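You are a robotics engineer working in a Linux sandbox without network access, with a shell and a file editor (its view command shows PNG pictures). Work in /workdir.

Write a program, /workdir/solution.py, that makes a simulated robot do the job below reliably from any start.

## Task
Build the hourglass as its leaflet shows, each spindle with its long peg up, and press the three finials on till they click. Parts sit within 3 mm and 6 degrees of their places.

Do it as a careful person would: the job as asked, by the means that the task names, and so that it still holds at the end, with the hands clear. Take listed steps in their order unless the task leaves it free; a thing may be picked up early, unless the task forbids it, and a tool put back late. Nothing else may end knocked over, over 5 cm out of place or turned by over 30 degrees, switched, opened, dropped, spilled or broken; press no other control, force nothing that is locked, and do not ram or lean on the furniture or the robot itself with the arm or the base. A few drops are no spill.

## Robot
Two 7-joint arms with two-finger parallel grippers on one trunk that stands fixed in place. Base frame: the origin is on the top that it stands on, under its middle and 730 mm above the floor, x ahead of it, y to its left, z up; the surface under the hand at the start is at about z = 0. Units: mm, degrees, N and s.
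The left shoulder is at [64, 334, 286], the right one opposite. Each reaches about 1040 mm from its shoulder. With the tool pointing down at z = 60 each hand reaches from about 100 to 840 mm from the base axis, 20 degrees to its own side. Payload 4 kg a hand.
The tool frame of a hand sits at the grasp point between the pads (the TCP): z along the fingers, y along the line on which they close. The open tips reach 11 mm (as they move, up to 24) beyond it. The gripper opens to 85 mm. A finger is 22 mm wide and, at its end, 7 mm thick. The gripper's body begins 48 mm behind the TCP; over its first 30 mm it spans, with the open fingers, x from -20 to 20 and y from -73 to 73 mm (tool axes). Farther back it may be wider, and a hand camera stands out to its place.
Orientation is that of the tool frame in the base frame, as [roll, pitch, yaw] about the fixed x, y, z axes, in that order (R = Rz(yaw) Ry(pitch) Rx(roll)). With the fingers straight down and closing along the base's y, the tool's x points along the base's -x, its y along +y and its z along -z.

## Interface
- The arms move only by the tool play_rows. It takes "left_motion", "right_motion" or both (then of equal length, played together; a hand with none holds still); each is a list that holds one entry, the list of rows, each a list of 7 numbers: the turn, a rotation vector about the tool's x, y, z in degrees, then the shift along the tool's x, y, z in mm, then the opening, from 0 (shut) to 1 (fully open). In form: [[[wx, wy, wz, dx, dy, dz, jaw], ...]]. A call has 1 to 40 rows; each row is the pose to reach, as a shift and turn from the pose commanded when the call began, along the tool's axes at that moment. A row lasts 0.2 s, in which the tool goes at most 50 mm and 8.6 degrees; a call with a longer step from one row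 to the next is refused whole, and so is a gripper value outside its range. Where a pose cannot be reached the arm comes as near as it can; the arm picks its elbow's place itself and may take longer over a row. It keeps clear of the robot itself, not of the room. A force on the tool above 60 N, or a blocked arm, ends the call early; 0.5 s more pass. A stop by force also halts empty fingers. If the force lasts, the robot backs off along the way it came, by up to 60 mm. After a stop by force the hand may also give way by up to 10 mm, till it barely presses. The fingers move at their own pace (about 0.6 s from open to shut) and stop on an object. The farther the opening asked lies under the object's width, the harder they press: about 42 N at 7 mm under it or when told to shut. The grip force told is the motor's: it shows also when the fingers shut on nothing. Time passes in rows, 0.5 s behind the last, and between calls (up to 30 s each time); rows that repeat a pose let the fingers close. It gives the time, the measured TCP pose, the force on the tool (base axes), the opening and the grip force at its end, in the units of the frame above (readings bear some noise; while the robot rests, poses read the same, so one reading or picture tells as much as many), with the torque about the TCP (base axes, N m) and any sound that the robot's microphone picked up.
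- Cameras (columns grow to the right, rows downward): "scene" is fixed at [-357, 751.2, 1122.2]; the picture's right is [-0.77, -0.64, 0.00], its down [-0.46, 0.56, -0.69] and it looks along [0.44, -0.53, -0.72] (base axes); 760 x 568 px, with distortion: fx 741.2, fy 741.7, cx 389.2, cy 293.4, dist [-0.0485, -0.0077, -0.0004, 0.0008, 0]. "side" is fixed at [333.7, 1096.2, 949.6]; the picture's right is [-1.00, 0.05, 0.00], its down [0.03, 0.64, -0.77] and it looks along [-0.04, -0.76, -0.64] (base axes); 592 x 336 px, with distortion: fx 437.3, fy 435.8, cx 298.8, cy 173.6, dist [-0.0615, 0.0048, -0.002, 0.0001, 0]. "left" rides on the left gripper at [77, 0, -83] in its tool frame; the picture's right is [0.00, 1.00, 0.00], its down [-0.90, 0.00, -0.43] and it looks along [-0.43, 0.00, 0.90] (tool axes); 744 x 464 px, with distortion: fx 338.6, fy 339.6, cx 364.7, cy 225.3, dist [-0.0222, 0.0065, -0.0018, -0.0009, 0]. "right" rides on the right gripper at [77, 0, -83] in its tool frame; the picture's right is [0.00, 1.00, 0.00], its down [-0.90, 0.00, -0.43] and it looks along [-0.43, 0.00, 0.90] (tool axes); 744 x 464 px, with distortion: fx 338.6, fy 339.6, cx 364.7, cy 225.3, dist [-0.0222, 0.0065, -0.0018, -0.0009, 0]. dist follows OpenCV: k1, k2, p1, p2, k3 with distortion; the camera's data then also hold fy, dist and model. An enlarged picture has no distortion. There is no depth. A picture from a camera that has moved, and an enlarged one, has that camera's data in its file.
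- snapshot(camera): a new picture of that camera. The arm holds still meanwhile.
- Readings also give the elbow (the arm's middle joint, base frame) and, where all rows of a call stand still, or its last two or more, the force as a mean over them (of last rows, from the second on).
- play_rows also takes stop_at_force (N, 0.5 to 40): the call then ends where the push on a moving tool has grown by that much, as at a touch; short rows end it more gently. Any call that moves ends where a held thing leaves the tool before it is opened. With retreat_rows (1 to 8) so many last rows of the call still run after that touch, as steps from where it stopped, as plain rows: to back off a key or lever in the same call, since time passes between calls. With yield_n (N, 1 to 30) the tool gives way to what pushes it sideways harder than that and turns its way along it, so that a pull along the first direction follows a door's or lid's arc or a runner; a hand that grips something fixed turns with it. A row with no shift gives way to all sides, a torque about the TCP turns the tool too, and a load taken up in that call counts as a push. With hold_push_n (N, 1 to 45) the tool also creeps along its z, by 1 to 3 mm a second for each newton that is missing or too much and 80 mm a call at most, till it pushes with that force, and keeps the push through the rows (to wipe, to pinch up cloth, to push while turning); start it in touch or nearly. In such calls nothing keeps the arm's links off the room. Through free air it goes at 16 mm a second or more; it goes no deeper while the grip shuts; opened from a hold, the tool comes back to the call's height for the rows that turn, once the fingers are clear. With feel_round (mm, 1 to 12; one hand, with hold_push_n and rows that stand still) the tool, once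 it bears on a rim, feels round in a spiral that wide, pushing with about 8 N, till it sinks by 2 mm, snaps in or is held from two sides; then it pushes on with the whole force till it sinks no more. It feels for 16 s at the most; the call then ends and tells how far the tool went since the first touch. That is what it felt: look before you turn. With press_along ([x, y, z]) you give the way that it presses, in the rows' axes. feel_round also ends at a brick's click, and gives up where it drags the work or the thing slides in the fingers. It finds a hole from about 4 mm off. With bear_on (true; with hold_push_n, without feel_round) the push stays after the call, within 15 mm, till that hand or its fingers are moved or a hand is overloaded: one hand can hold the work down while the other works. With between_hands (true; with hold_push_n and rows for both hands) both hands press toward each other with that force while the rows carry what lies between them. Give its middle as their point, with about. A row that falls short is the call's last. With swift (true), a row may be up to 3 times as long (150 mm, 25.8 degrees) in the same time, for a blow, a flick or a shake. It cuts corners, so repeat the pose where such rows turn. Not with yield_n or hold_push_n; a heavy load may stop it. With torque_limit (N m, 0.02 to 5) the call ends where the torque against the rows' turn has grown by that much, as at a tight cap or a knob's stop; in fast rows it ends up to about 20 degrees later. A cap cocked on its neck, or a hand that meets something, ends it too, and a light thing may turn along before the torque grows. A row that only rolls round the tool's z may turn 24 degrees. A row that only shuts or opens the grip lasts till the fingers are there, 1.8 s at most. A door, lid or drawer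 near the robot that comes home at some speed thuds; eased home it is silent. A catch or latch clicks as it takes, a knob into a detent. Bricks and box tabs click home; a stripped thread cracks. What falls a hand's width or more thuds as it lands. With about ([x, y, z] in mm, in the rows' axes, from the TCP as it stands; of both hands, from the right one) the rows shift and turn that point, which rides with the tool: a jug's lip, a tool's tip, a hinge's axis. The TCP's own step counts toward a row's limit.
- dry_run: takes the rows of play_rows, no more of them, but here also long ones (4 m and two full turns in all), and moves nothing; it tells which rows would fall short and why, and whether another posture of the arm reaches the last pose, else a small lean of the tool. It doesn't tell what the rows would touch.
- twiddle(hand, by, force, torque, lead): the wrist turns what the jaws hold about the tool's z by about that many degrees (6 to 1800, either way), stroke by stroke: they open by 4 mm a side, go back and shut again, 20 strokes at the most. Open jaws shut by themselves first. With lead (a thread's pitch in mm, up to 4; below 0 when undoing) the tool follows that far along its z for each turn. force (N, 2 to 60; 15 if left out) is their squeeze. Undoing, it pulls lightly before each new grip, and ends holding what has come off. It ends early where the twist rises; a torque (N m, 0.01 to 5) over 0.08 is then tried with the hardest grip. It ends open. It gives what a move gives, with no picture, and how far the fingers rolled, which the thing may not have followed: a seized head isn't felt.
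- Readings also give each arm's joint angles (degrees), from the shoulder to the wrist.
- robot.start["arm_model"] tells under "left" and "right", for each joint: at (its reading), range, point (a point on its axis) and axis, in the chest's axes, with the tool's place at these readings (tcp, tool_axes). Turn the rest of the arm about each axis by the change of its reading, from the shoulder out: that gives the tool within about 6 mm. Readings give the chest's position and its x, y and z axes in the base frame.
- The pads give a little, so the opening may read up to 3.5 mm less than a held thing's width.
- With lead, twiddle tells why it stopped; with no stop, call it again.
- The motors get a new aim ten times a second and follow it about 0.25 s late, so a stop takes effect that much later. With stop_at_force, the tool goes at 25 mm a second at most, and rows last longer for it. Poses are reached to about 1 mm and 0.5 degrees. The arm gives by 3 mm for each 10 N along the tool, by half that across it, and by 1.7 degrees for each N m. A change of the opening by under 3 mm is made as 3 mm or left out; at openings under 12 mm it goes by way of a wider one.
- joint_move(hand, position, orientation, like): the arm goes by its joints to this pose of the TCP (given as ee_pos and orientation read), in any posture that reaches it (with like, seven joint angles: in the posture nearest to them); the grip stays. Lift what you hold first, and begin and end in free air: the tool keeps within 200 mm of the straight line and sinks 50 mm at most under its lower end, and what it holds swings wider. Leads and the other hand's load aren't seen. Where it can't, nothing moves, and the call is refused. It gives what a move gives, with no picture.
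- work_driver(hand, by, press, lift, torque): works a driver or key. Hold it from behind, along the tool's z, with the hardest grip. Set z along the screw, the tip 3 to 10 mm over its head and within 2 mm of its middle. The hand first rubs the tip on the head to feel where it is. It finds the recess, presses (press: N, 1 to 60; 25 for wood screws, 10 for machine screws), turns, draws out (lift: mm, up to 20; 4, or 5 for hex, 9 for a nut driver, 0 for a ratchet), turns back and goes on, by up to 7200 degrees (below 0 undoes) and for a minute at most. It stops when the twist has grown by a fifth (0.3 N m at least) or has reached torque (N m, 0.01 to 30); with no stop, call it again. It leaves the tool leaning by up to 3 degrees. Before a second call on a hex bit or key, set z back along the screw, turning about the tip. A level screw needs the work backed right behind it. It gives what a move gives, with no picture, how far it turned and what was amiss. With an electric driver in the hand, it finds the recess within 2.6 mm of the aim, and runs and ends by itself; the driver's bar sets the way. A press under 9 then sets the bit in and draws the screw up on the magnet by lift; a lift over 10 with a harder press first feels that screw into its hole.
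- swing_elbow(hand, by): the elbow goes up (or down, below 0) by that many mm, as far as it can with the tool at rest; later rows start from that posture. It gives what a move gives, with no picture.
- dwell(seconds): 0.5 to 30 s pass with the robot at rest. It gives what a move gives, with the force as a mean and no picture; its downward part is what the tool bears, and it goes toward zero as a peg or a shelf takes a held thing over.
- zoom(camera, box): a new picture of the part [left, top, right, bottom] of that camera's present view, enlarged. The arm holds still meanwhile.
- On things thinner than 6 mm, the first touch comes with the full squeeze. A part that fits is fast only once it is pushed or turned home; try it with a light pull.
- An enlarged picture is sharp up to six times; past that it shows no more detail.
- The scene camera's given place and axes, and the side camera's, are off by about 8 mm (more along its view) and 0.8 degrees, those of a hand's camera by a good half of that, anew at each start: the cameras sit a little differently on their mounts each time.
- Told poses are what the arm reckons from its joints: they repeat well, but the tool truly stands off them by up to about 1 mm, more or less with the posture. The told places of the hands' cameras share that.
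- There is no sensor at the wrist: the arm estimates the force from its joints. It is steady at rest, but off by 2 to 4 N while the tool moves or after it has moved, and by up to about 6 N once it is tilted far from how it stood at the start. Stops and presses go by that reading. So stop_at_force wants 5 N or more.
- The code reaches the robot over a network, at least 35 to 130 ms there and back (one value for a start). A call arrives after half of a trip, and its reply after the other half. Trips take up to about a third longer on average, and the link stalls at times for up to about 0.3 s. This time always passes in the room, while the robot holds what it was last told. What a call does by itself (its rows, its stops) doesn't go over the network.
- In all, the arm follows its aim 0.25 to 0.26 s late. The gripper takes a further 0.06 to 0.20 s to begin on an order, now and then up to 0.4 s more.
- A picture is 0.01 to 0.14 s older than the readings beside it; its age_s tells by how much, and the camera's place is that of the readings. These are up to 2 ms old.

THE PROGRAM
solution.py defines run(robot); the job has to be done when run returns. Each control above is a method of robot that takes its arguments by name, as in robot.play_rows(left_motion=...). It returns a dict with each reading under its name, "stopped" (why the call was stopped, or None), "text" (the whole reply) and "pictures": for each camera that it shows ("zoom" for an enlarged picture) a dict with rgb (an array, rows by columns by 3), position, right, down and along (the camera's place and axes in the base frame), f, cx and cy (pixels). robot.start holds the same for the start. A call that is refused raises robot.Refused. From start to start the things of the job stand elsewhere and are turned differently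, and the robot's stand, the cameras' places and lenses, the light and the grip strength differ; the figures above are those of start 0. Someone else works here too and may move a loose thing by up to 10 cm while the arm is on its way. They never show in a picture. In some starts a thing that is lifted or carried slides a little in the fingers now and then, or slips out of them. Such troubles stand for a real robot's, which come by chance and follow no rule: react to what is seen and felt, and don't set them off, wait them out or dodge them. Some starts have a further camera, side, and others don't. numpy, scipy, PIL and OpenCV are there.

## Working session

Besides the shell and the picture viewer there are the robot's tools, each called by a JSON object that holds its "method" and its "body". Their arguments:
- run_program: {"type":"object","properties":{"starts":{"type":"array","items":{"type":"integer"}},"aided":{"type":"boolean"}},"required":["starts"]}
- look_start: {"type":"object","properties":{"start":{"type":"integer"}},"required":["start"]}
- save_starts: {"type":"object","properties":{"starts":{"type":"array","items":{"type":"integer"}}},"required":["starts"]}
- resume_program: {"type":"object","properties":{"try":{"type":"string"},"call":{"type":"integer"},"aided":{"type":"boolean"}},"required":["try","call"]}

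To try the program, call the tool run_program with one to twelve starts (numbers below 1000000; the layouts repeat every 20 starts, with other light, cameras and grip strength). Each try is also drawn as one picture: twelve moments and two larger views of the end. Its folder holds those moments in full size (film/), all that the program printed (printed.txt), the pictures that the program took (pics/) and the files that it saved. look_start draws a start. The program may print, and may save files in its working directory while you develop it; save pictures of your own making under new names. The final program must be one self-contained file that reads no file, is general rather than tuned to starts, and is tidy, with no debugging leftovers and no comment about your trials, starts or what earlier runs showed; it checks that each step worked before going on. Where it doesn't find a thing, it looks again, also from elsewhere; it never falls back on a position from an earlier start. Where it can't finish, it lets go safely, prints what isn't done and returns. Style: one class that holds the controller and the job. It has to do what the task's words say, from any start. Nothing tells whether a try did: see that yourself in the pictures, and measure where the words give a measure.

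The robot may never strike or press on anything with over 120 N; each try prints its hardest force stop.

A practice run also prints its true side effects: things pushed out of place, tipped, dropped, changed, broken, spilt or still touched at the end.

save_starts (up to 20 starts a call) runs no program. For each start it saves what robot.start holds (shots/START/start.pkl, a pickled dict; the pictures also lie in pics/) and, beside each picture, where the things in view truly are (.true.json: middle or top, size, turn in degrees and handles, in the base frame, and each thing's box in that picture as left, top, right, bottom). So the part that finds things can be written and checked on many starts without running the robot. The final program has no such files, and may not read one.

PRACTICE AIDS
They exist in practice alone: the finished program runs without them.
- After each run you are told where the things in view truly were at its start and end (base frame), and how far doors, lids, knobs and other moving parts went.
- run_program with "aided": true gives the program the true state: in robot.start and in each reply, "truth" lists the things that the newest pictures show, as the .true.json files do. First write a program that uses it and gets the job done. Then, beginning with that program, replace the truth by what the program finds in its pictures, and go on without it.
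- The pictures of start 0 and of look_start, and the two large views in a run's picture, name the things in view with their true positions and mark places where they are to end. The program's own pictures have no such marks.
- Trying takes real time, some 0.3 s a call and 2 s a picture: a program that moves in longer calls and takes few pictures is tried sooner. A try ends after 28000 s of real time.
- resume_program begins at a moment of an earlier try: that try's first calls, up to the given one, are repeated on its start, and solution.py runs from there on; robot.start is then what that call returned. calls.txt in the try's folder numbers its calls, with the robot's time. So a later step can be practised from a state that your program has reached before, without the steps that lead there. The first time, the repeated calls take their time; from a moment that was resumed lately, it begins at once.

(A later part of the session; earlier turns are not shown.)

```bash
        plans = [self.plan(hand, [[camera @ pose_of(step) @ np.linalg.inv(self.mount[hand]) for step in steps]
                                  for camera in cameras], JAW_SPAN, costs=np.repeat(costs, len(rolls)), least=10)
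                 for hand in hands if not self.load[hand]]
        for plan in sorted(filter(None, plans), key=lambda plan: plan.cost + 40 * self.in_the_way(plan)):
            with contextlib.suppress(RuntimeError):
                self.travel(plan)
                self.slide(plan.hand, opening=JAW_SPAN)
                return plan
        return None

    def scan(self, target, distances, hands=HANDS, earlier=()):
        """Three views of a target from places close together, or none if no camera gets there."""
        plan = self.watch(target, distances, hands, ((45, 0, 0), (0, 0, 0), (0, 45, 0)), earlier=earlier)
        if not plan:
            return []
        views = [self.view(plan.hand)]
        for pose in plan.poses[1:]:
            self.slide(plan.hand, pose, wait=1)
            views.append(self.view(plan.hand))
        return views

    def recognise(self, views, wanted, slack, near=None):
        """The fits of wanted parts to the views, the best first. slack: how far they may be off a rest, up and in tilt."""
        fits, tried = [], []
        for overlap, kind, pose in sightings(views[0], wanted):
            centre = centre_of(kind, pose)
            if near is not None and np.linalg.norm(centre - near) > 140 or self.behind_clutter(views[0], centre):
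                continue
            rivals = [rival for rival in tried if np.linalg.norm(centre_of(*rival[:2]) - centre) < 30]
            if len(rivals) > 7 or any(overlap < earlier - 0.15 or other == kind and abs(place[2, 3] - pose[2, 3]) < 1
                                      and angle_between(place[:3, 2], pose[:3, 2]) < 25 for other, place, earlier in rivals):
                continue
            tried.append((kind, pose, overlap))
            if kind in DISCS:
                pose = turned_to_holes(views[0], kind, pose)
            fits.append(fit_part(views, kind, pose, (4, 4, *slack, slack[1], 5), self.screens(centre)))
        return sorted((fit for fit in fits if fit.evidence > 0), key=lambda fit: -fit.evidence)

    def screens(self, centre):
        """The built parts that may hide what stands at a place."""
        bodies = [(part.kind, part.pose) for part in self.built()]
        return bodies if len(bodies) > 1 and np.linalg.norm(self.foot().pose[:3, 3] - centre) < 300 else []

    def behind_clutter(self, view, centre):
        """Whether clutter covers a place, so that what seems to stand there is a picture on a leaflet."""
        ways = np.linspace([centre, centre], [view.pose[:3, 3], centre + 300 * UP], 60).reshape(-1, 3)
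        return bool(self.clutter) and self.clutter.query(ways[ways[:, 2] > 2 * centre[2] + 22])[0].min(initial=99) < 9

    def note_parts(self, scans, wanted, slack):
        """Enters the missing parts that some scans show."""
        fits = [fit for views in scans for turned in (views, views[::-1]) for fit in self.recognise(turned, wanted, slack)]
        for fit in sorted(fits, key=lambda fit: -fit.evidence):
            if fit.kind in self.missing() and not any(overlapping(fit, part) for part in self.parts):
                self.note(fit.kind, at_rest(fit.kind, fit.pose))

    # ---------------------------------------------------------------------- finding room and parts

    def fence_in(self):
        """Until the walls are seen, the arms keep within the room that they take up now, high over the table."""
        centres, radii = (np.concatenate(column) for column in zip(*map(self.arm_now, HANDS)))
        self.room = [block('unknown', [-2000, -2000, 0], [2000, 2000, 280])]
        for heading in range(-120, 121, 15):
            reach = (centres @ turn([0, 0, heading])[:, 0] + radii).max()
            self.room.append(block('wall', [reach + 25, -3000, 0], [4000, 3000, 2000], spin(heading)))
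        for hand in HANDS:
            tool = self.tool(hand)
            self.slide(hand, shifted(tool, np.r_[-60 * unit(tool[:2, 3]), 20]), opening=JAW_SPAN)
            self.rise(hand, max(330 - tool[2, 3], 0))

    def map_room(self, views):
        """Adds what a scan shows to the cloud of things round about, and finds the walls in it."""
        points = 10 * np.unique(np.round(stereo_points(views[1], views[::2]) / 10), axis=0)
        centres, radii = views[1].balls
        keep = (np.linalg.norm(points[:, None] - centres, axis=2) - radii).min(1, initial=99) > 30
        for solid in self.trunk():
            keep &= distance_to_solid(points, solid) > 50
        self.cloud = np.unique(np.r_[self.cloud, points[keep & (points[:, 2] > -20)]], axis=0)
        walls = walls_among(self.cloud) if len(self.cloud) > 200 else []
        if any(seen for _, _, seen in walls):
            self.room = [solid for solid in self.room if solid[0] == 'unknown']
            for heading, distance, _ in walls:
                self.room += [block('wall', [distance - 5, -3000, 0], [4000, 3000, 2000], spin(heading)),
                              block('wall', [distance - SILL[0], -3000, SILL[1]], [4000, 3000, SILL[2]], spin(heading))]
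        self.sort_cloud()

    def sort_cloud(self):
        """What stands tall in the cloud, other than the parts, is clutter to keep clear of."""
        tall = self.cloud[self.cloud[:, 2] > 40]
        for part in self.parts:
            for bulk in BULK[part.kind]:
                tall = tall[distance_to_solid(tall, cylinder('', part.pose, *bulk)) > 32]
        if len(tall) > 20:
            self.clutter = cKDTree(tall[cKDTree(tall).query_ball_point(tall, 30, return_length=True) > 12])

    def survey(self):
        """Looks over the whole table from high up, calibrates the cameras, and reads the parts' places anew."""
        self.fence_in()
        usual, scans = {kind: rests[:1] for kind, rests in RESTS.items()}, []
        stations = [(self.tool(hand)[:3, 3] * [1, 1, 0] + [80, 0, 0], [hand]) for hand in HANDS]
        for number, (target, hands) in enumerate(stations + [(np.array([x, y, 0.0]), HANDS) for x, y in STATIONS]):
            if (number < 7 or self.missing()) and (views := self.scan(target, (480, 580, 680), hands)):
                scans.append(views)
                self.map_room(views)
                self.note_parts([views], {kind: usual[kind] for kind in self.missing()}, (4, 0.1))
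        self.room = [solid for solid in self.room if solid[0] != 'unknown']
        self.sort_cloud()
        moves = {hand: self.calibrate(hand) for hand in HANDS}
        for view in itertools.chain(*scans):
            view.pose = view.pose @ moves[view.hand]
        self.parts, self.cradle = [], []
        self.note_parts(scans, usual, (0.5, 0.1))
        self.sort_cloud()

    def calibrate(self, hand):
        """Finds how a camera sits on its mount, from views of one part all round. Returns the camera's move."""
        home = [330, self.arms[hand].shoulder[1] / 2, 0]
        dislike = {'foot': 0, 'top': 0, 'spindle': 250, 'seat': 300, 'finial': 400, 'glass': 600}
        for part in sorted(self.parts, key=lambda part: np.linalg.norm(part.pose[:3, 3] - home) + dislike[part.kind]):
            views = []
            for roll, distance in ((0, 190), (90, 300), (180, 190), (270, 300)):
                if self.watch(centre_of(part.kind, part.pose), (distance, distance + 50), [hand], rolls=(roll - 20, roll, roll + 20)):
                    views.append(self.view(hand, [(part.kind, part.pose)], 25))
            if len(views) > 2:
                fit = max((fit_camera(views, *body) for body in look_alikes(part.kind, part.pose)), key=lambda fit: fit.share)
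                if fit.share > 0.6:
                    self.mount[hand] = self.mount[hand] @ fit.mount
                    return fit.mount
        raise RuntimeError(f'the {hand} camera cannot be calibrated')

    def lookouts(self, near):
        """Scans of a place from two sides, then round about it, then over the whole table."""
        for hand in HANDS:
            self.park(hand)
        near, eyes = near * [1, 1, 0], []
        around = [near + 200 * turn([0, 0, angle])[:, 0] for angle in (0, 180, 60, 240, 120, 300)]
        for number, target in enumerate([near, near, *around, near] + [np.array([x, y, 0.0]) for x, y in STATIONS]):
            if views := self.scan(target, (330, 400, 470) if number < 9 else (450, 550), earlier=eyes):
                eyes.append(views[0].pose[:3, 3])
                yield views

    def search(self, kind, place):
        """Finds a missing part, however it lies. It may also have fallen into its place."""
        for views in self.lookouts(self.last_seen.get(kind, np.array([330.0, 0, 0]))):
            floors = [0] + [part.place[2, 3] + BULK[part.kind][0][2] for part in self.built() if part.kind in DISCS]
            self.note_parts([views], {kind: [(floor + height, tilt) for floor in floors for height, tilt in RESTS[kind]]}, (4, 6))
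            if kind in self.missing() and self.foot() and self.in_place(views, kind, place):
                self.note(kind, self.foot().pose @ place).place = place
            if kind not in self.missing():
                return self.sort_cloud()
        raise RuntimeError(f'a {kind} is nowhere to be seen')

    def find_assembly(self):
        """Finds the foot, with all that is built on it, after it has been moved."""
        disc = max((part for part in self.built() if part.kind in DISCS), key=lambda part: part.place[2, 3])
        bodies = [(part.kind, part.place) for part in self.built()]
        for views in self.lookouts(disc.pose[:3, 3]):
            poses = [fit.pose @ spin(angle) @ np.linalg.inv(disc.place) for angle in (0, 120, 240)
                     for fit in self.recognise(views, {disc.kind: [(disc.place[2, 3], 0)]}, (0.5, 0.1))]
            fits = [fit_bodies(views, bodies, pose, (2, 2, 0.5, 0.1, 0.1, 2)) for pose in poses]
            if fits and (fit := max(fits, key=lambda fit: fit.share)).share > 0.55:
                return self.move_assembly(at_rest('foot', fit.pose))
        raise RuntimeError('the foot is nowhere to be seen')

    # ------------------------------------------------------------------------- measuring close by

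    def measure_part(self, hand, part):
        """Measures a loose part below a hand. One that isn't there is struck off."""
        views, centre = [self.view(hand)], centre_of(part.kind, part.pose)
        rest = part.pose[2, 3], angle_between(part.pose[:3, 2], UP)
        fits = self.recognise(views, {part.kind: [rest]}, (0.3, 0.3), centre)
        fits.append(fit_part(views, part.kind, part.pose, (3, 3, 0.3, 0.3, 0.3, 3), self.screens(centre)))
        fits = [fit for fit in fits if fit.evidence > 0
                and not any(overlapping(fit, other) for other in self.parts if other is not part)]
        if not fits:
            self.strike_off(part)
            raise RuntimeError(f'the {part.kind} is not where it was')
        fit = max(fits, key=lambda fit: fit.share - np.linalg.norm(centre_of(part.kind, fit.pose) - centre) / 1000)
        part.pose = aligned(part.kind, at_rest(part.kind, fit.pose), part.pose)

    def measure_load(self, hand):
        """Measures how a part sits between the fingers: it may have slid or swung."""
        load = self.load[hand]
        views = [self.view(hand, [(load.kind, self.tool(hand) @ load.pose)], 15)]
        tool = self.tool(hand)
        pads = tool @ pose_of([0, 0, tip_reach(GRIP[load.kind][0]) - GRIP[load.kind][2]])
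        slack = (1.5, 0.3, 2.5, 0.5, 3, 1 if load.kind == 'top' else 1e-3)

        def fit_after(sag, swing):
            pose = shifted(nudge(pads, [0, 0, 0, 0, swing, 0]) @ tool @ load.pose, -UP * sag)
            return fit_part(views, load.kind, pose, slack, frame=pads)

        fit = fit_after(0, 0)
        if fit.share < GOOD_SHARE[load.kind]:
            slips = itertools.product((0, 5, 10, 18), (0, 8, -8, 18, -18, 30, -30, 45, -45))
            fit = max(itertools.starmap(fit_after, slips), key=lambda fit: fit.evidence)
        if fit.evidence > 0:
            load.pose = np.linalg.inv(tool) @ fit.pose

    def fit_hosts(self, views, kind, others):
        """The fit of the parts that take a part of this kind. others: further bodies that may hide them."""
        hosts = [(part.kind, part.place) for part in self.built() if part.kind in HOSTS[kind] and part.kind != 'glass']
        others = others + [(part.kind, part.pose) for part in self.built() if part.kind not in HOSTS[kind]]
        return fit_bodies(views, hosts, at_rest('foot', self.foot().pose), (3, 3, 0.5, 0.1, 0.1, 3), others)

    def measure_assembly(self, hand):
        """Measures where the hosts of the held part stand."""
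        load = self.load[hand]
        views = [self.view(hand, [(part.kind, part.pose) for part in self.built() if part.kind in HOSTS[load.kind]])]
        fit = self.fit_hosts(views, load.kind, [(load.kind, self.tool(hand) @ load.pose)])
        if fit.share < 0.5:
            self.find_assembly()
            raise RuntimeError('the foot was not where it had been')
        self.move_assembly(fit.pose)

    def in_place(self, views, kind, place):
        """Whether the views show a part of this kind in its place."""
        hosts = self.fit_hosts(views, kind, [(kind, self.foot().pose @ place)])
        others = [(part.kind, hosts.pose @ part.place) for part in self.built()]
        fit = fit_part(views, kind, hosts.pose @ place, (0.5, 0.5, 3, 2, 2, 1 if kind == 'top' else 1e-3), others, 2)
        off = centre_of(kind, fit.pose) - centre_of(kind, hosts.pose @ place)
        return fit.evidence > 0 and np.linalg.norm(off) < 3 and angle_between(fit.pose[:3, 2], UP) < 5
E
cat > src/50_job.py <<'E'

    # ------------------------------------------------------------------------------------ handling

    def take_plan(self, hand, part, grasp):
        """The best way to come down on a part with a grasp, turned about the part's axis."""
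        width, upright = GRIP[part.kind][0], abs(part.pose[2, 2]) > 0.95
        pose = part.pose if upright or part.kind == 'top' else aligned(part.kind, part.pose, pose_of(rotation=turn([0, -90, 0])))
        floor = carry_over(pose, rings_of(part.kind))[:, 2].min() + 1.5
        tools = [pose @ spin(angle) @ grasp for angle in range(0, 360, 120 if part.kind == 'top' else 15)]
        tools = [shifted(tool, UP * max(floor - lowest_tip(tool, width), 0)) for tool in tools
                 if angle_between(tool[:3, 2], -UP) < 56 and abs(tool[2, 1]) < 0.3]
        costs = np.array([angle_between(tool[:3, 2], -UP) + 100 * abs(tool[2, 1]) for tool in tools])
        strokes = [[shifted(tool, UP * height) for height in (75, 25, 0)] for tool in tools]
        touch = ['table', 'cradle', part.name] + [other.name for other in self.built() if other.kind in DISCS and floor > 10]
        return self.plan(hand, strokes, width + 18, touch=touch, costs=costs)

    def put_plan(self, hand, load, place):
        """The best way to bring a held part to its place: a look from above, down into it, and away."""
        grasp, depth = np.linalg.inv(load.pose), DEPTH[load.kind]
        width, _, _, lowest = GRIP[load.kind]
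        if angle_between(grasp[:3, 2], -UP) > 55 or lowest_tip(grasp, width) < lowest - 1.5:
            return None
        target, outward = self.foot().pose @ place, self.foot().pose[:3, :3] @ place[:3, 3] * [1, 1, 0] / HOLE_CIRCLE
        tools = [target @ spin(angle) @ grasp for angle in range(0, 360, 120 if load.kind == 'top' else 15)]
        tools = [tool for tool in tools if abs(tool[:3, 1] @ outward) < 0.75]
        strokes = []
        for tool in tools:
            aside = 25 * outward if load.kind == 'spindle' else -tool[:3, 0] * [1, 1, 0] * {'top': 45, 'finial': 15}.get(load.kind, 0)
            strokes.append([shifted(tool, step) for step in (aside + UP * (depth + 25), UP * (depth + 5), 0, UP * 75)])
        costs = np.array([angle_between(tool[:3, 2], -UP) + 15 * (1 - tool[:3, 0] @ outward) for tool in tools])
        touch = [part.name for part in self.built() if part.kind in HOSTS[load.kind]]
        return self.plan(hand, strokes, width + 12, load, touch, costs)

    def holding(self, part, grasp):
        return SimpleNamespace(part=part, kind=part.kind, pose=np.linalg.inv(grasp))

    def best_grasp(self, hand, part, place):
        """The grasp with which a hand would best put a spindle in its place, and the cost; or None."""
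        plans = (self.put_plan(hand, self.holding(part, grasp_on(part.kind, tilt)), place) for tilt in TILTS[:7])
        return next(filter(None, plans), None)

    def fetch(self, kind, place):
        """Picks up a part with the hand and the grasp that lead best to its place."""
        parts = [part for part in self.parts if part.kind == kind and part.place is None]
        if not parts:
            return self.search(kind, place)
        offers = []
        for tilt in (90, -90) if kind == 'spindle' else TILTS + (90, -90, 134, -134, 180):
            if offers and min(offers)[0] < 3 * abs(tilt) + 60:
                break
            for hand, angle in itertools.product(HANDS, range(0, 120, 15) if kind == 'top' else [0]):
                grasp = spin(angle) @ grasp_on(kind, tilt)
                plans = [(plan, part) for part in parts if (plan := self.take_plan(hand, part, grasp))]
                if plans:
                    plan, part = min(plans, key=lambda offer: offer[0].cost)
                    onward = (self.best_grasp(OTHER[hand], part, place) if kind == 'spindle'
                              else self.put_plan(hand, self.holding(part, grasp), place))
                    offers.append((plan.cost + (onward.cost if onward else 300 + 3 * abs(tilt)), len(offers), plan, part))
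        if not offers:
            raise RuntimeError(f'neither hand can get at the {kind}')
        self.take(*min(offers)[2:])

    def take(self, plan, part):
        hand, grasp = plan.hand, np.linalg.inv(part.pose) @ plan.poses[-1]
        self.travel(plan)
        self.slide(hand, opening=plan.opening)
        self.measure_part(hand, part)
        goal = part.pose @ grasp
        self.as_planned(goal, plan.poses[-1])
        self.slide(hand, shifted(goal, UP * 75))
        if self.lower(hand, goal, 25) > 3 or not self.grip(hand, part):
            self.slide(hand, opening=plan.opening)
            self.rise(hand, 75)
            raise RuntimeError(f'the {hand} hand has missed the {part.kind}')
        self.rise(hand, 55)

    def as_planned(self, goal, planned):
        """Insists that a measured goal lies so near to the planned one that the plan still holds."""
        shift, twist = gap_between(planned, goal)
        if np.linalg.norm(shift) > 10 or np.linalg.norm(twist) > 8:
            raise RuntimeError('things have shifted since the move was planned')

    def grip(self, hand, part):
        """Shuts the fingers on a part, and tells whether they have it."""
        self.slide(hand, opening=0, wait=3)
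        if abs(self.width(hand) - GRIP[part.kind][0]) > 4:
            return False
        pose = np.linalg.inv(self.tool(hand)) @ part.pose
        across = centre_of(part.kind, pose)[1] if part.kind != 'spindle' else pose[1, 3]
        self.load[hand] = SimpleNamespace(part=part, kind=part.kind, pose=shifted(pose, [0, -across, 0]))
        return True

    def let_go(self, hand, opening):
        """Eases off, opens the fingers and leaves the part where it is."""
        load, self.load[hand] = self.load[hand], None
        load.part.pose = self.tool(hand) @ load.pose
        eased = shifted(self.tool(hand), UP * max(self.state[hand + '_ft_force'][2] - 4, 0) / 4)
        self.slide(hand, eased, opening=opening, wait=2)

    def meetings(self, giver, grasp):
        """Pairs of plans by which both hands meet on a spindle, low over the table."""
        taker, load = OTHER[giver], self.load[giver]
        side, foot = np.sign(self.arms[taker].shoulder[1]), self.foot().pose[:3, 3]
        spots = [np.array(spot, float) for spot in itertools.product((250, 330, 410), range(-240, 241, 120), (130, 230, 330))]
        for spot in sorted(spots, key=lambda spot: 3 * spot[2] + abs(spot[1]) + abs(spot[0] - 350) + np.linalg.norm(spot - foot) / 2):
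            for axis in ([0, side, 1], [0, side, 1.7], [-0.7, side, 1.3], [0.7, side, 1.3]):
                poses = [pose_of(spot, axes_from(axis, UP)) @ spin(angle) for angle in range(0, 360, 30)]
                tools = [[tool] for pose in poses if (tool := pose @ np.linalg.inv(load.pose))[2, 2] < -0.3]
                if giving := self.plan(giver, tools, 0, load, least=25):
                    pose = giving.poses[0] @ load.pose
                    across = giving.poses[0][:3, 2]
                    strokes = [[shifted(pose_of(pose[:3, 3], axes_from(pose[:3, 2], np.cross(across, pose[:3, 2]) * way)) @ grasp,
                                        pose[:3, 2] * back) for back in (70, 35, 0)] for way in (1, -1)]
                    centres, radii, _ = self.balls(giver, giving.track, 40, None)
                    if taking := self.plan(taker, strokes, 40, other=(centres[0], radii), least=5):
                        yield giving, taking

    def hand_over(self, giver, place):
        """Passes a spindle to the other hand, which takes it from its upper end. Tells whether that is possible."""
        taker, load = OTHER[giver], self.load[giver]
        onward = self.best_grasp(taker, load.part, place)
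        if not onward or abs(load.pose[2, 2]) > 0.6:
            return False
        pairs = list(itertools.islice(self.meetings(giver, np.linalg.inv(onward.load.pose)), 6))
        if not pairs:
            return False
        giving, taking = min(pairs, key=lambda pair: pair[0].cost + pair[1].cost)
        grasp = np.linalg.inv(giving.poses[0] @ load.pose) @ taking.poses[-1]
        self.travel(giving)
        self.travel(taking, make_room=False)
        self.slide(taker, opening=40)
        self.measure_load(giver)
        load.part.pose = self.tool(giver) @ load.pose
        goal = load.part.pose @ grasp
        self.as_planned(goal, taking.poses[-1])
        before = shifted(goal, load.part.pose[:3, 2] * 55)
        self.slide(taker, before)
        if self.slide(taker, goal, pace=5, stop_at_force=10)['stopped'] or not self.grip(taker, load.part):
            self.slide(taker, opening=40)
            self.slide(taker, before, pace=15)
            raise RuntimeError(f'the {taker} hand has missed the spindle')
        self.load[giver] = None
        self.slide(giver, opening=40, wait=2)
        self.slide(giver, self.tool(giver) @ pose_of([0, 0, -70]), pace=20)
        return True

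    def set_down(self, hand):
        """Sets a held part on a free spot between the arms, upright if it can, so that it may be taken anew."""
        load = self.load[hand]
        spots = np.array(list(itertools.product(range(220, 461, 60), range(-240, 241, 60), [40])), float)
        free = np.min([distance_to_solid(spots, solid) for solid in self.solids()[1:] if solid[0] != 'wall'], 0)
        free = np.minimum(free, self.clutter.query(spots)[0]) if self.clutter else free
        dislike = np.linalg.norm(spots - [330, 0, 40], axis=1) / 8 + np.maximum(140 - free, 0)
        rests, targets, costs = RESTS[load.kind][load.kind == 'spindle':], [], []
        for spot, cost in zip(spots[np.argsort(dislike)[:8]], np.sort(dislike)):
            for (height, tilt), heading in itertools.product(rests, range(0, 360, 30)):
                for roll in range(0, 360, 180) if tilt == 90 else [0]:
                    rest = pose_of(UP * height, turn([0, 0, heading]) @ turn([0, tilt, 0]))
                    tool = aligned_grasp(rest, roll, load)
                    if angle_between(tool[:3, 2], -UP) < 66:
                        targets.append(shifted(tool, (spot - centre_of(load.kind, rest)) * [1, 1, 0]))
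                        costs.append(cost + 2 * tilt + 30 * rest[0, 2])
        plan = self.plan(hand, [[shifted(tool, UP * height) for height in (40, 0, 75)] for tool in targets],
                         GRIP[load.kind][0] + 16, load, ['table'], np.array(costs))
        if not plan:
            raise RuntimeError(f'there is no spot to set the {load.kind} on')
        target = plan.poses[1] @ load.pose
        self.travel(plan)
        self.measure_load(hand)
        goal = target @ np.linalg.inv(load.pose)
        self.as_planned(goal, plan.poses[1])
        self.lower(hand, goal, 15, 4)
        self.let_go(hand, plan.opening)
        load.part.pose = target
        self.rise(hand, 75)

    # ------------------------------------------------------------------------------------ building

    def insert(self, plan, place):
        """Lowers a held part into its place, lets go of it and looks whether it sits there."""
        hand, load, part = plan.hand, plan.load, plan.load.part
        turned_place = np.linalg.inv(self.foot().pose) @ plan.poses[2] @ load.pose
        self.travel(plan)
        self.slide(hand)
        self.measure_load(hand)
        self.measure_assembly(hand)
        goal, depth = self.foot().pose @ turned_place @ np.linalg.inv(load.pose), DEPTH[load.kind]
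        self.as_planned(goal, plan.poses[2])
        clicks, enough = self.clicks, min(depth / 2, 4.5)
        if self.lower(hand, goal, depth + 5, 3) > enough and self.clicks == clicks:
            self.bear_down(hand, 10, feel_round=3)
            if self.tool(hand)[2, 3] - goal[2, 3] > enough and self.clicks == clicks:
                self.slide(hand, shifted(goal, UP * (depth + 25)), pace=10)
                raise RuntimeError(f'the {load.kind} does not go in')
        if load.kind == 'finial':
            part.clicked = self.press(hand, clicks)
        self.let_go(hand, plan.opening)
        self.rise(hand, 75)
        if not part.clicked and not self.in_place([self.view(hand, [(load.kind, part.pose)], 45)], load.kind, place):
            self.strike_off(part)
            raise RuntimeError(f'the {load.kind} is not seen in its place')
        part.place, part.pose = place, self.foot().pose @ place

    def press(self, hand, clicks):
        """Presses down harder and harder till a further click is heard, and tells whether it was."""
        for push in (15, 25, 35, 45):
            if self.clicks == clicks:
                self.bear_down(hand, push)
        return self.clicks > clicks

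    def press_home(self, part):
        """Presses a finial that sits on its peg with the tips of the shut fingers."""
        tips = [pose_of(part.pose[:3, 3] + UP * BULK['finial'][0][2]) @ spin(angle) @ pose_of(rotation=turn([180, tilt, 0]))
                for angle in range(0, 360, 30) for tilt in (0, 10, -10)]
        strokes = [[shifted(tip @ pose_of([0, 0, -tip_reach(0)]), UP * height) for height in (45, 0)] for tip in tips]
        plans = [self.plan(hand, strokes, 0, touch=[part.name], costs=np.tile([0, 30, 30], 12)) for hand in HANDS]
        if not any(plans):
            raise RuntimeError('neither hand can get at the finial')
        plan, clicks = min(filter(None, plans), key=lambda plan: plan.cost), self.clicks
        self.travel(plan)
        self.slide(plan.hand, opening=0, wait=2)
        self.lower(plan.hand, plan.poses[1], 15, 5)
        part.clicked = self.press(plan.hand, clicks)
        self.rise(plan.hand, 50)
        if not part.clicked:
            raise RuntimeError('the finial does not click')

    def done(self, kind, place):
        part = self.part_at(place)
        return bool(part) and (kind != 'finial' or part.clicked)

    def advance(self, kind, place):
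        """Does the next thing that a step of the leaflet needs."""
        hand = next((hand for hand in HANDS if self.load[hand]), None)
        if not self.foot():
            self.search('foot', np.eye(4))
        elif self.part_at(place):
            self.press_home(self.part_at(place))
        elif not hand:
            self.fetch(kind, place)
        elif plan := self.put_plan(hand, self.load[hand], place):
            self.insert(plan, place)
        elif kind != 'spindle' or not self.hand_over(hand, place):
            self.set_down(hand)

    def build(self):
        self.survey()
        for kind, place in LEAFLET:
            for _ in range(ATTEMPTS):
                if not self.done(kind, place):
                    try:
                        self.advance(kind, place)
                    except (RuntimeError, self.robot.Refused) as setback:
                        print(f'Setback at the {kind}: {setback}.')
            if not self.done(kind, place):
                return

    def finish(self):
        """Sets down what is still held, takes the hands away and tells how the job stands."""
        for hand in HANDS:
            with contextlib.suppress(RuntimeError, self.robot.Refused):
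                if self.load[hand]:
                    self.set_down(hand)
            with contextlib.suppress(RuntimeError, self.robot.Refused):
                self.park(hand)
        undone = [kind for kind, place in LEAFLET if not self.done(kind, place)]
        print('Not done: ' + ', '.join(undone) + '.' if undone else 'The hourglass is built.')
E
python - <<'E'
p='/workdir/src/10_head.py'; s=open(p).read()
s=s.replace("import itertools\n","import itertools\nimport re\n").replace("TILTS = (","ATTEMPTS = 20  # actions that one step of the leaflet may take\nTILTS = (")
s=s.replace('''def gaps_to_balls''','''def aligned_grasp(rest, roll, load):
    """The tool's pose with which a held part takes a rest, with the closing line level."""
    across = np.linalg.inv(load.pose)[:3, 1]
    return rest @ spin(roll + 90 - np.degrees(np.arctan2(across[1], across[0]))) @ np.linalg.inv(load.pose)


def gaps_to_balls''')
open(p,'w').write(s)
p='/workdir/src/15_shapes.py'; s=open(p).read()
s=s.replace("RESTS = {","GOOD_SHARE = {'top': 0.65, 'seat': 0.65, 'glass': 0.5, 'spindle': 0.65, 'finial': 0.7}\nRESTS = {")
s=s.replace('''@functools.cache
def rings_of''','''def look_alikes(kind, pose):
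    """What a part that was seen from afar may really be."""
    if kind == 'spindle':
        return [(kind, pose), (kind, pose @ pose_of(UP * (SHORT_TIP + LONG_TIP), turn([180, 0, 0])))]
    return [(other, pose) for other in (DISCS if kind in DISCS else [kind])]


@functools.cache
def rings_of''')
open(p,'w').write(s)
p='/workdir/src/20_vision.py'; s=open(p).read()
s=s.replace('''def view_of(picture):''','''def lens_of(picture):
    return np.array([[picture['f'], 0, picture['cx']], [0, picture.get('fy', picture['f']), picture['cy']], [0, 0, 1]])


def view_of(picture):''').replace('''    lens = np.array([[picture['f'], 0, picture['cx']], [0, picture.get('fy', picture['f']), picture['cy']], [0, 0, 1]])
    rgb = np.asarray(picture['rgb'], np.float32)''','''    lens, rgb = lens_of(picture), np.asarray(picture['rgb'], np.float32)''')
open(p,'w').write(s)
p='/workdir/src/22_fit.py'; s=open(p).read()
a=s.index("def fit_edges")
s=s[:a]+'''def fit_bodies(views, bodies, pose, slack, screens=(), reach=3.0, frame=None, camera_slack=(1e-6,) * 6):
    """Moves bodies (kind, place within the pose) as one till their edges lie on those of the views.

    slack: how far they may shift along, and turn about, the axes of the frame (the base's axes at the first body's
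    centre, if none is given); camera_slack: the same for the camera on its mount.
    Gives the new pose, the camera's move, and the count and the share of the edges that were found.
    """
    frame = pose_of(centre_of(bodies[0][0], pose @ bodies[0][1])) if frame is None else frame
    twist, spread = np.zeros(12), np.r_[slack, camera_slack]
    for reach in np.r_[np.geomspace(reach, 0.5, 5), 0.5, 0.5]:
        moved, mount, effects, misses, weights = nudge(frame, twist[:6]) @ pose, nudge(np.eye(4), twist[6:]), [], [], []
        for view in views:
            view = SimpleNamespace(**vars(view) | {'pose': view.pose @ mount})
            points, across = visible_edges(view, [(kind, moved @ place) for kind, place in bodies], list(screens))
            if len(points) < 15:
                return SimpleNamespace(pose=pose, mount=np.eye(4), count=0, share=0.0)
            effects.append(np.c_[leverage(frame, points, across), -leverage(view.pose, points, across)])
            for column, values in zip((misses, weights), nearest_steps(view, points, across, reach)):
                column.append(values)
        effects, misses, weights = np.concatenate(effects) * spread, np.concatenate(misses), np.concatenate(weights)
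        weighted = effects.T * weights / reach ** 2
        twist += spread * np.linalg.solve(weighted @ effects + np.eye(12), weighted @ misses - twist / spread)
    return SimpleNamespace(pose=nudge(frame, twist[:6]) @ pose, mount=nudge(np.eye(4), twist[6:]), count=len(weights),
                           share=weights.mean())


def fit_part(views, kind, pose, *arguments, **options):
    """The fit of one part, with the evidence that it is there: above zero, it is."""
    fit = fit_bodies(views, [(kind, np.eye(4))], pose, *arguments, **options)
    fit.kind, fit.evidence = kind, (fit.share - LEAST_SHARE[kind]) * fit.count / len(views)
    return fit


def fit_camera(views, kind, pose):
    """The fit of a camera's move on its mount to views of a part that rests on the table."""
    pose, mount = shifted(pose, UP * (RESTS[kind][0][0] - pose[2, 3])), np.eye(4)
    for reach in (9, 4):
        moved = [SimpleNamespace(**vars(view) | {'pose': view.pose @ mount}) for view in views]
        pose = turned_to_holes(moved[0], kind, pose) if kind in DISCS and reach < 9 else pose
        fit = fit_part(moved, kind, at_rest(kind, pose), (8, 8, 0.02, 0.02, 0.02, 4), reach=reach, camera_slack=(4, 4, 8, 0.6, 0.6, 0.6))
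        pose, mount = fit.pose, mount @ fit.mount
    fit.mount = mount
    return fit

'''
open(p,'w').write(s)
E
cd /workdir; dev/build.sh; python -c "import solution"; python -m pyflakes solution.py 2>&1 | head
```

```text
python3.13: No module named pyflakes
```

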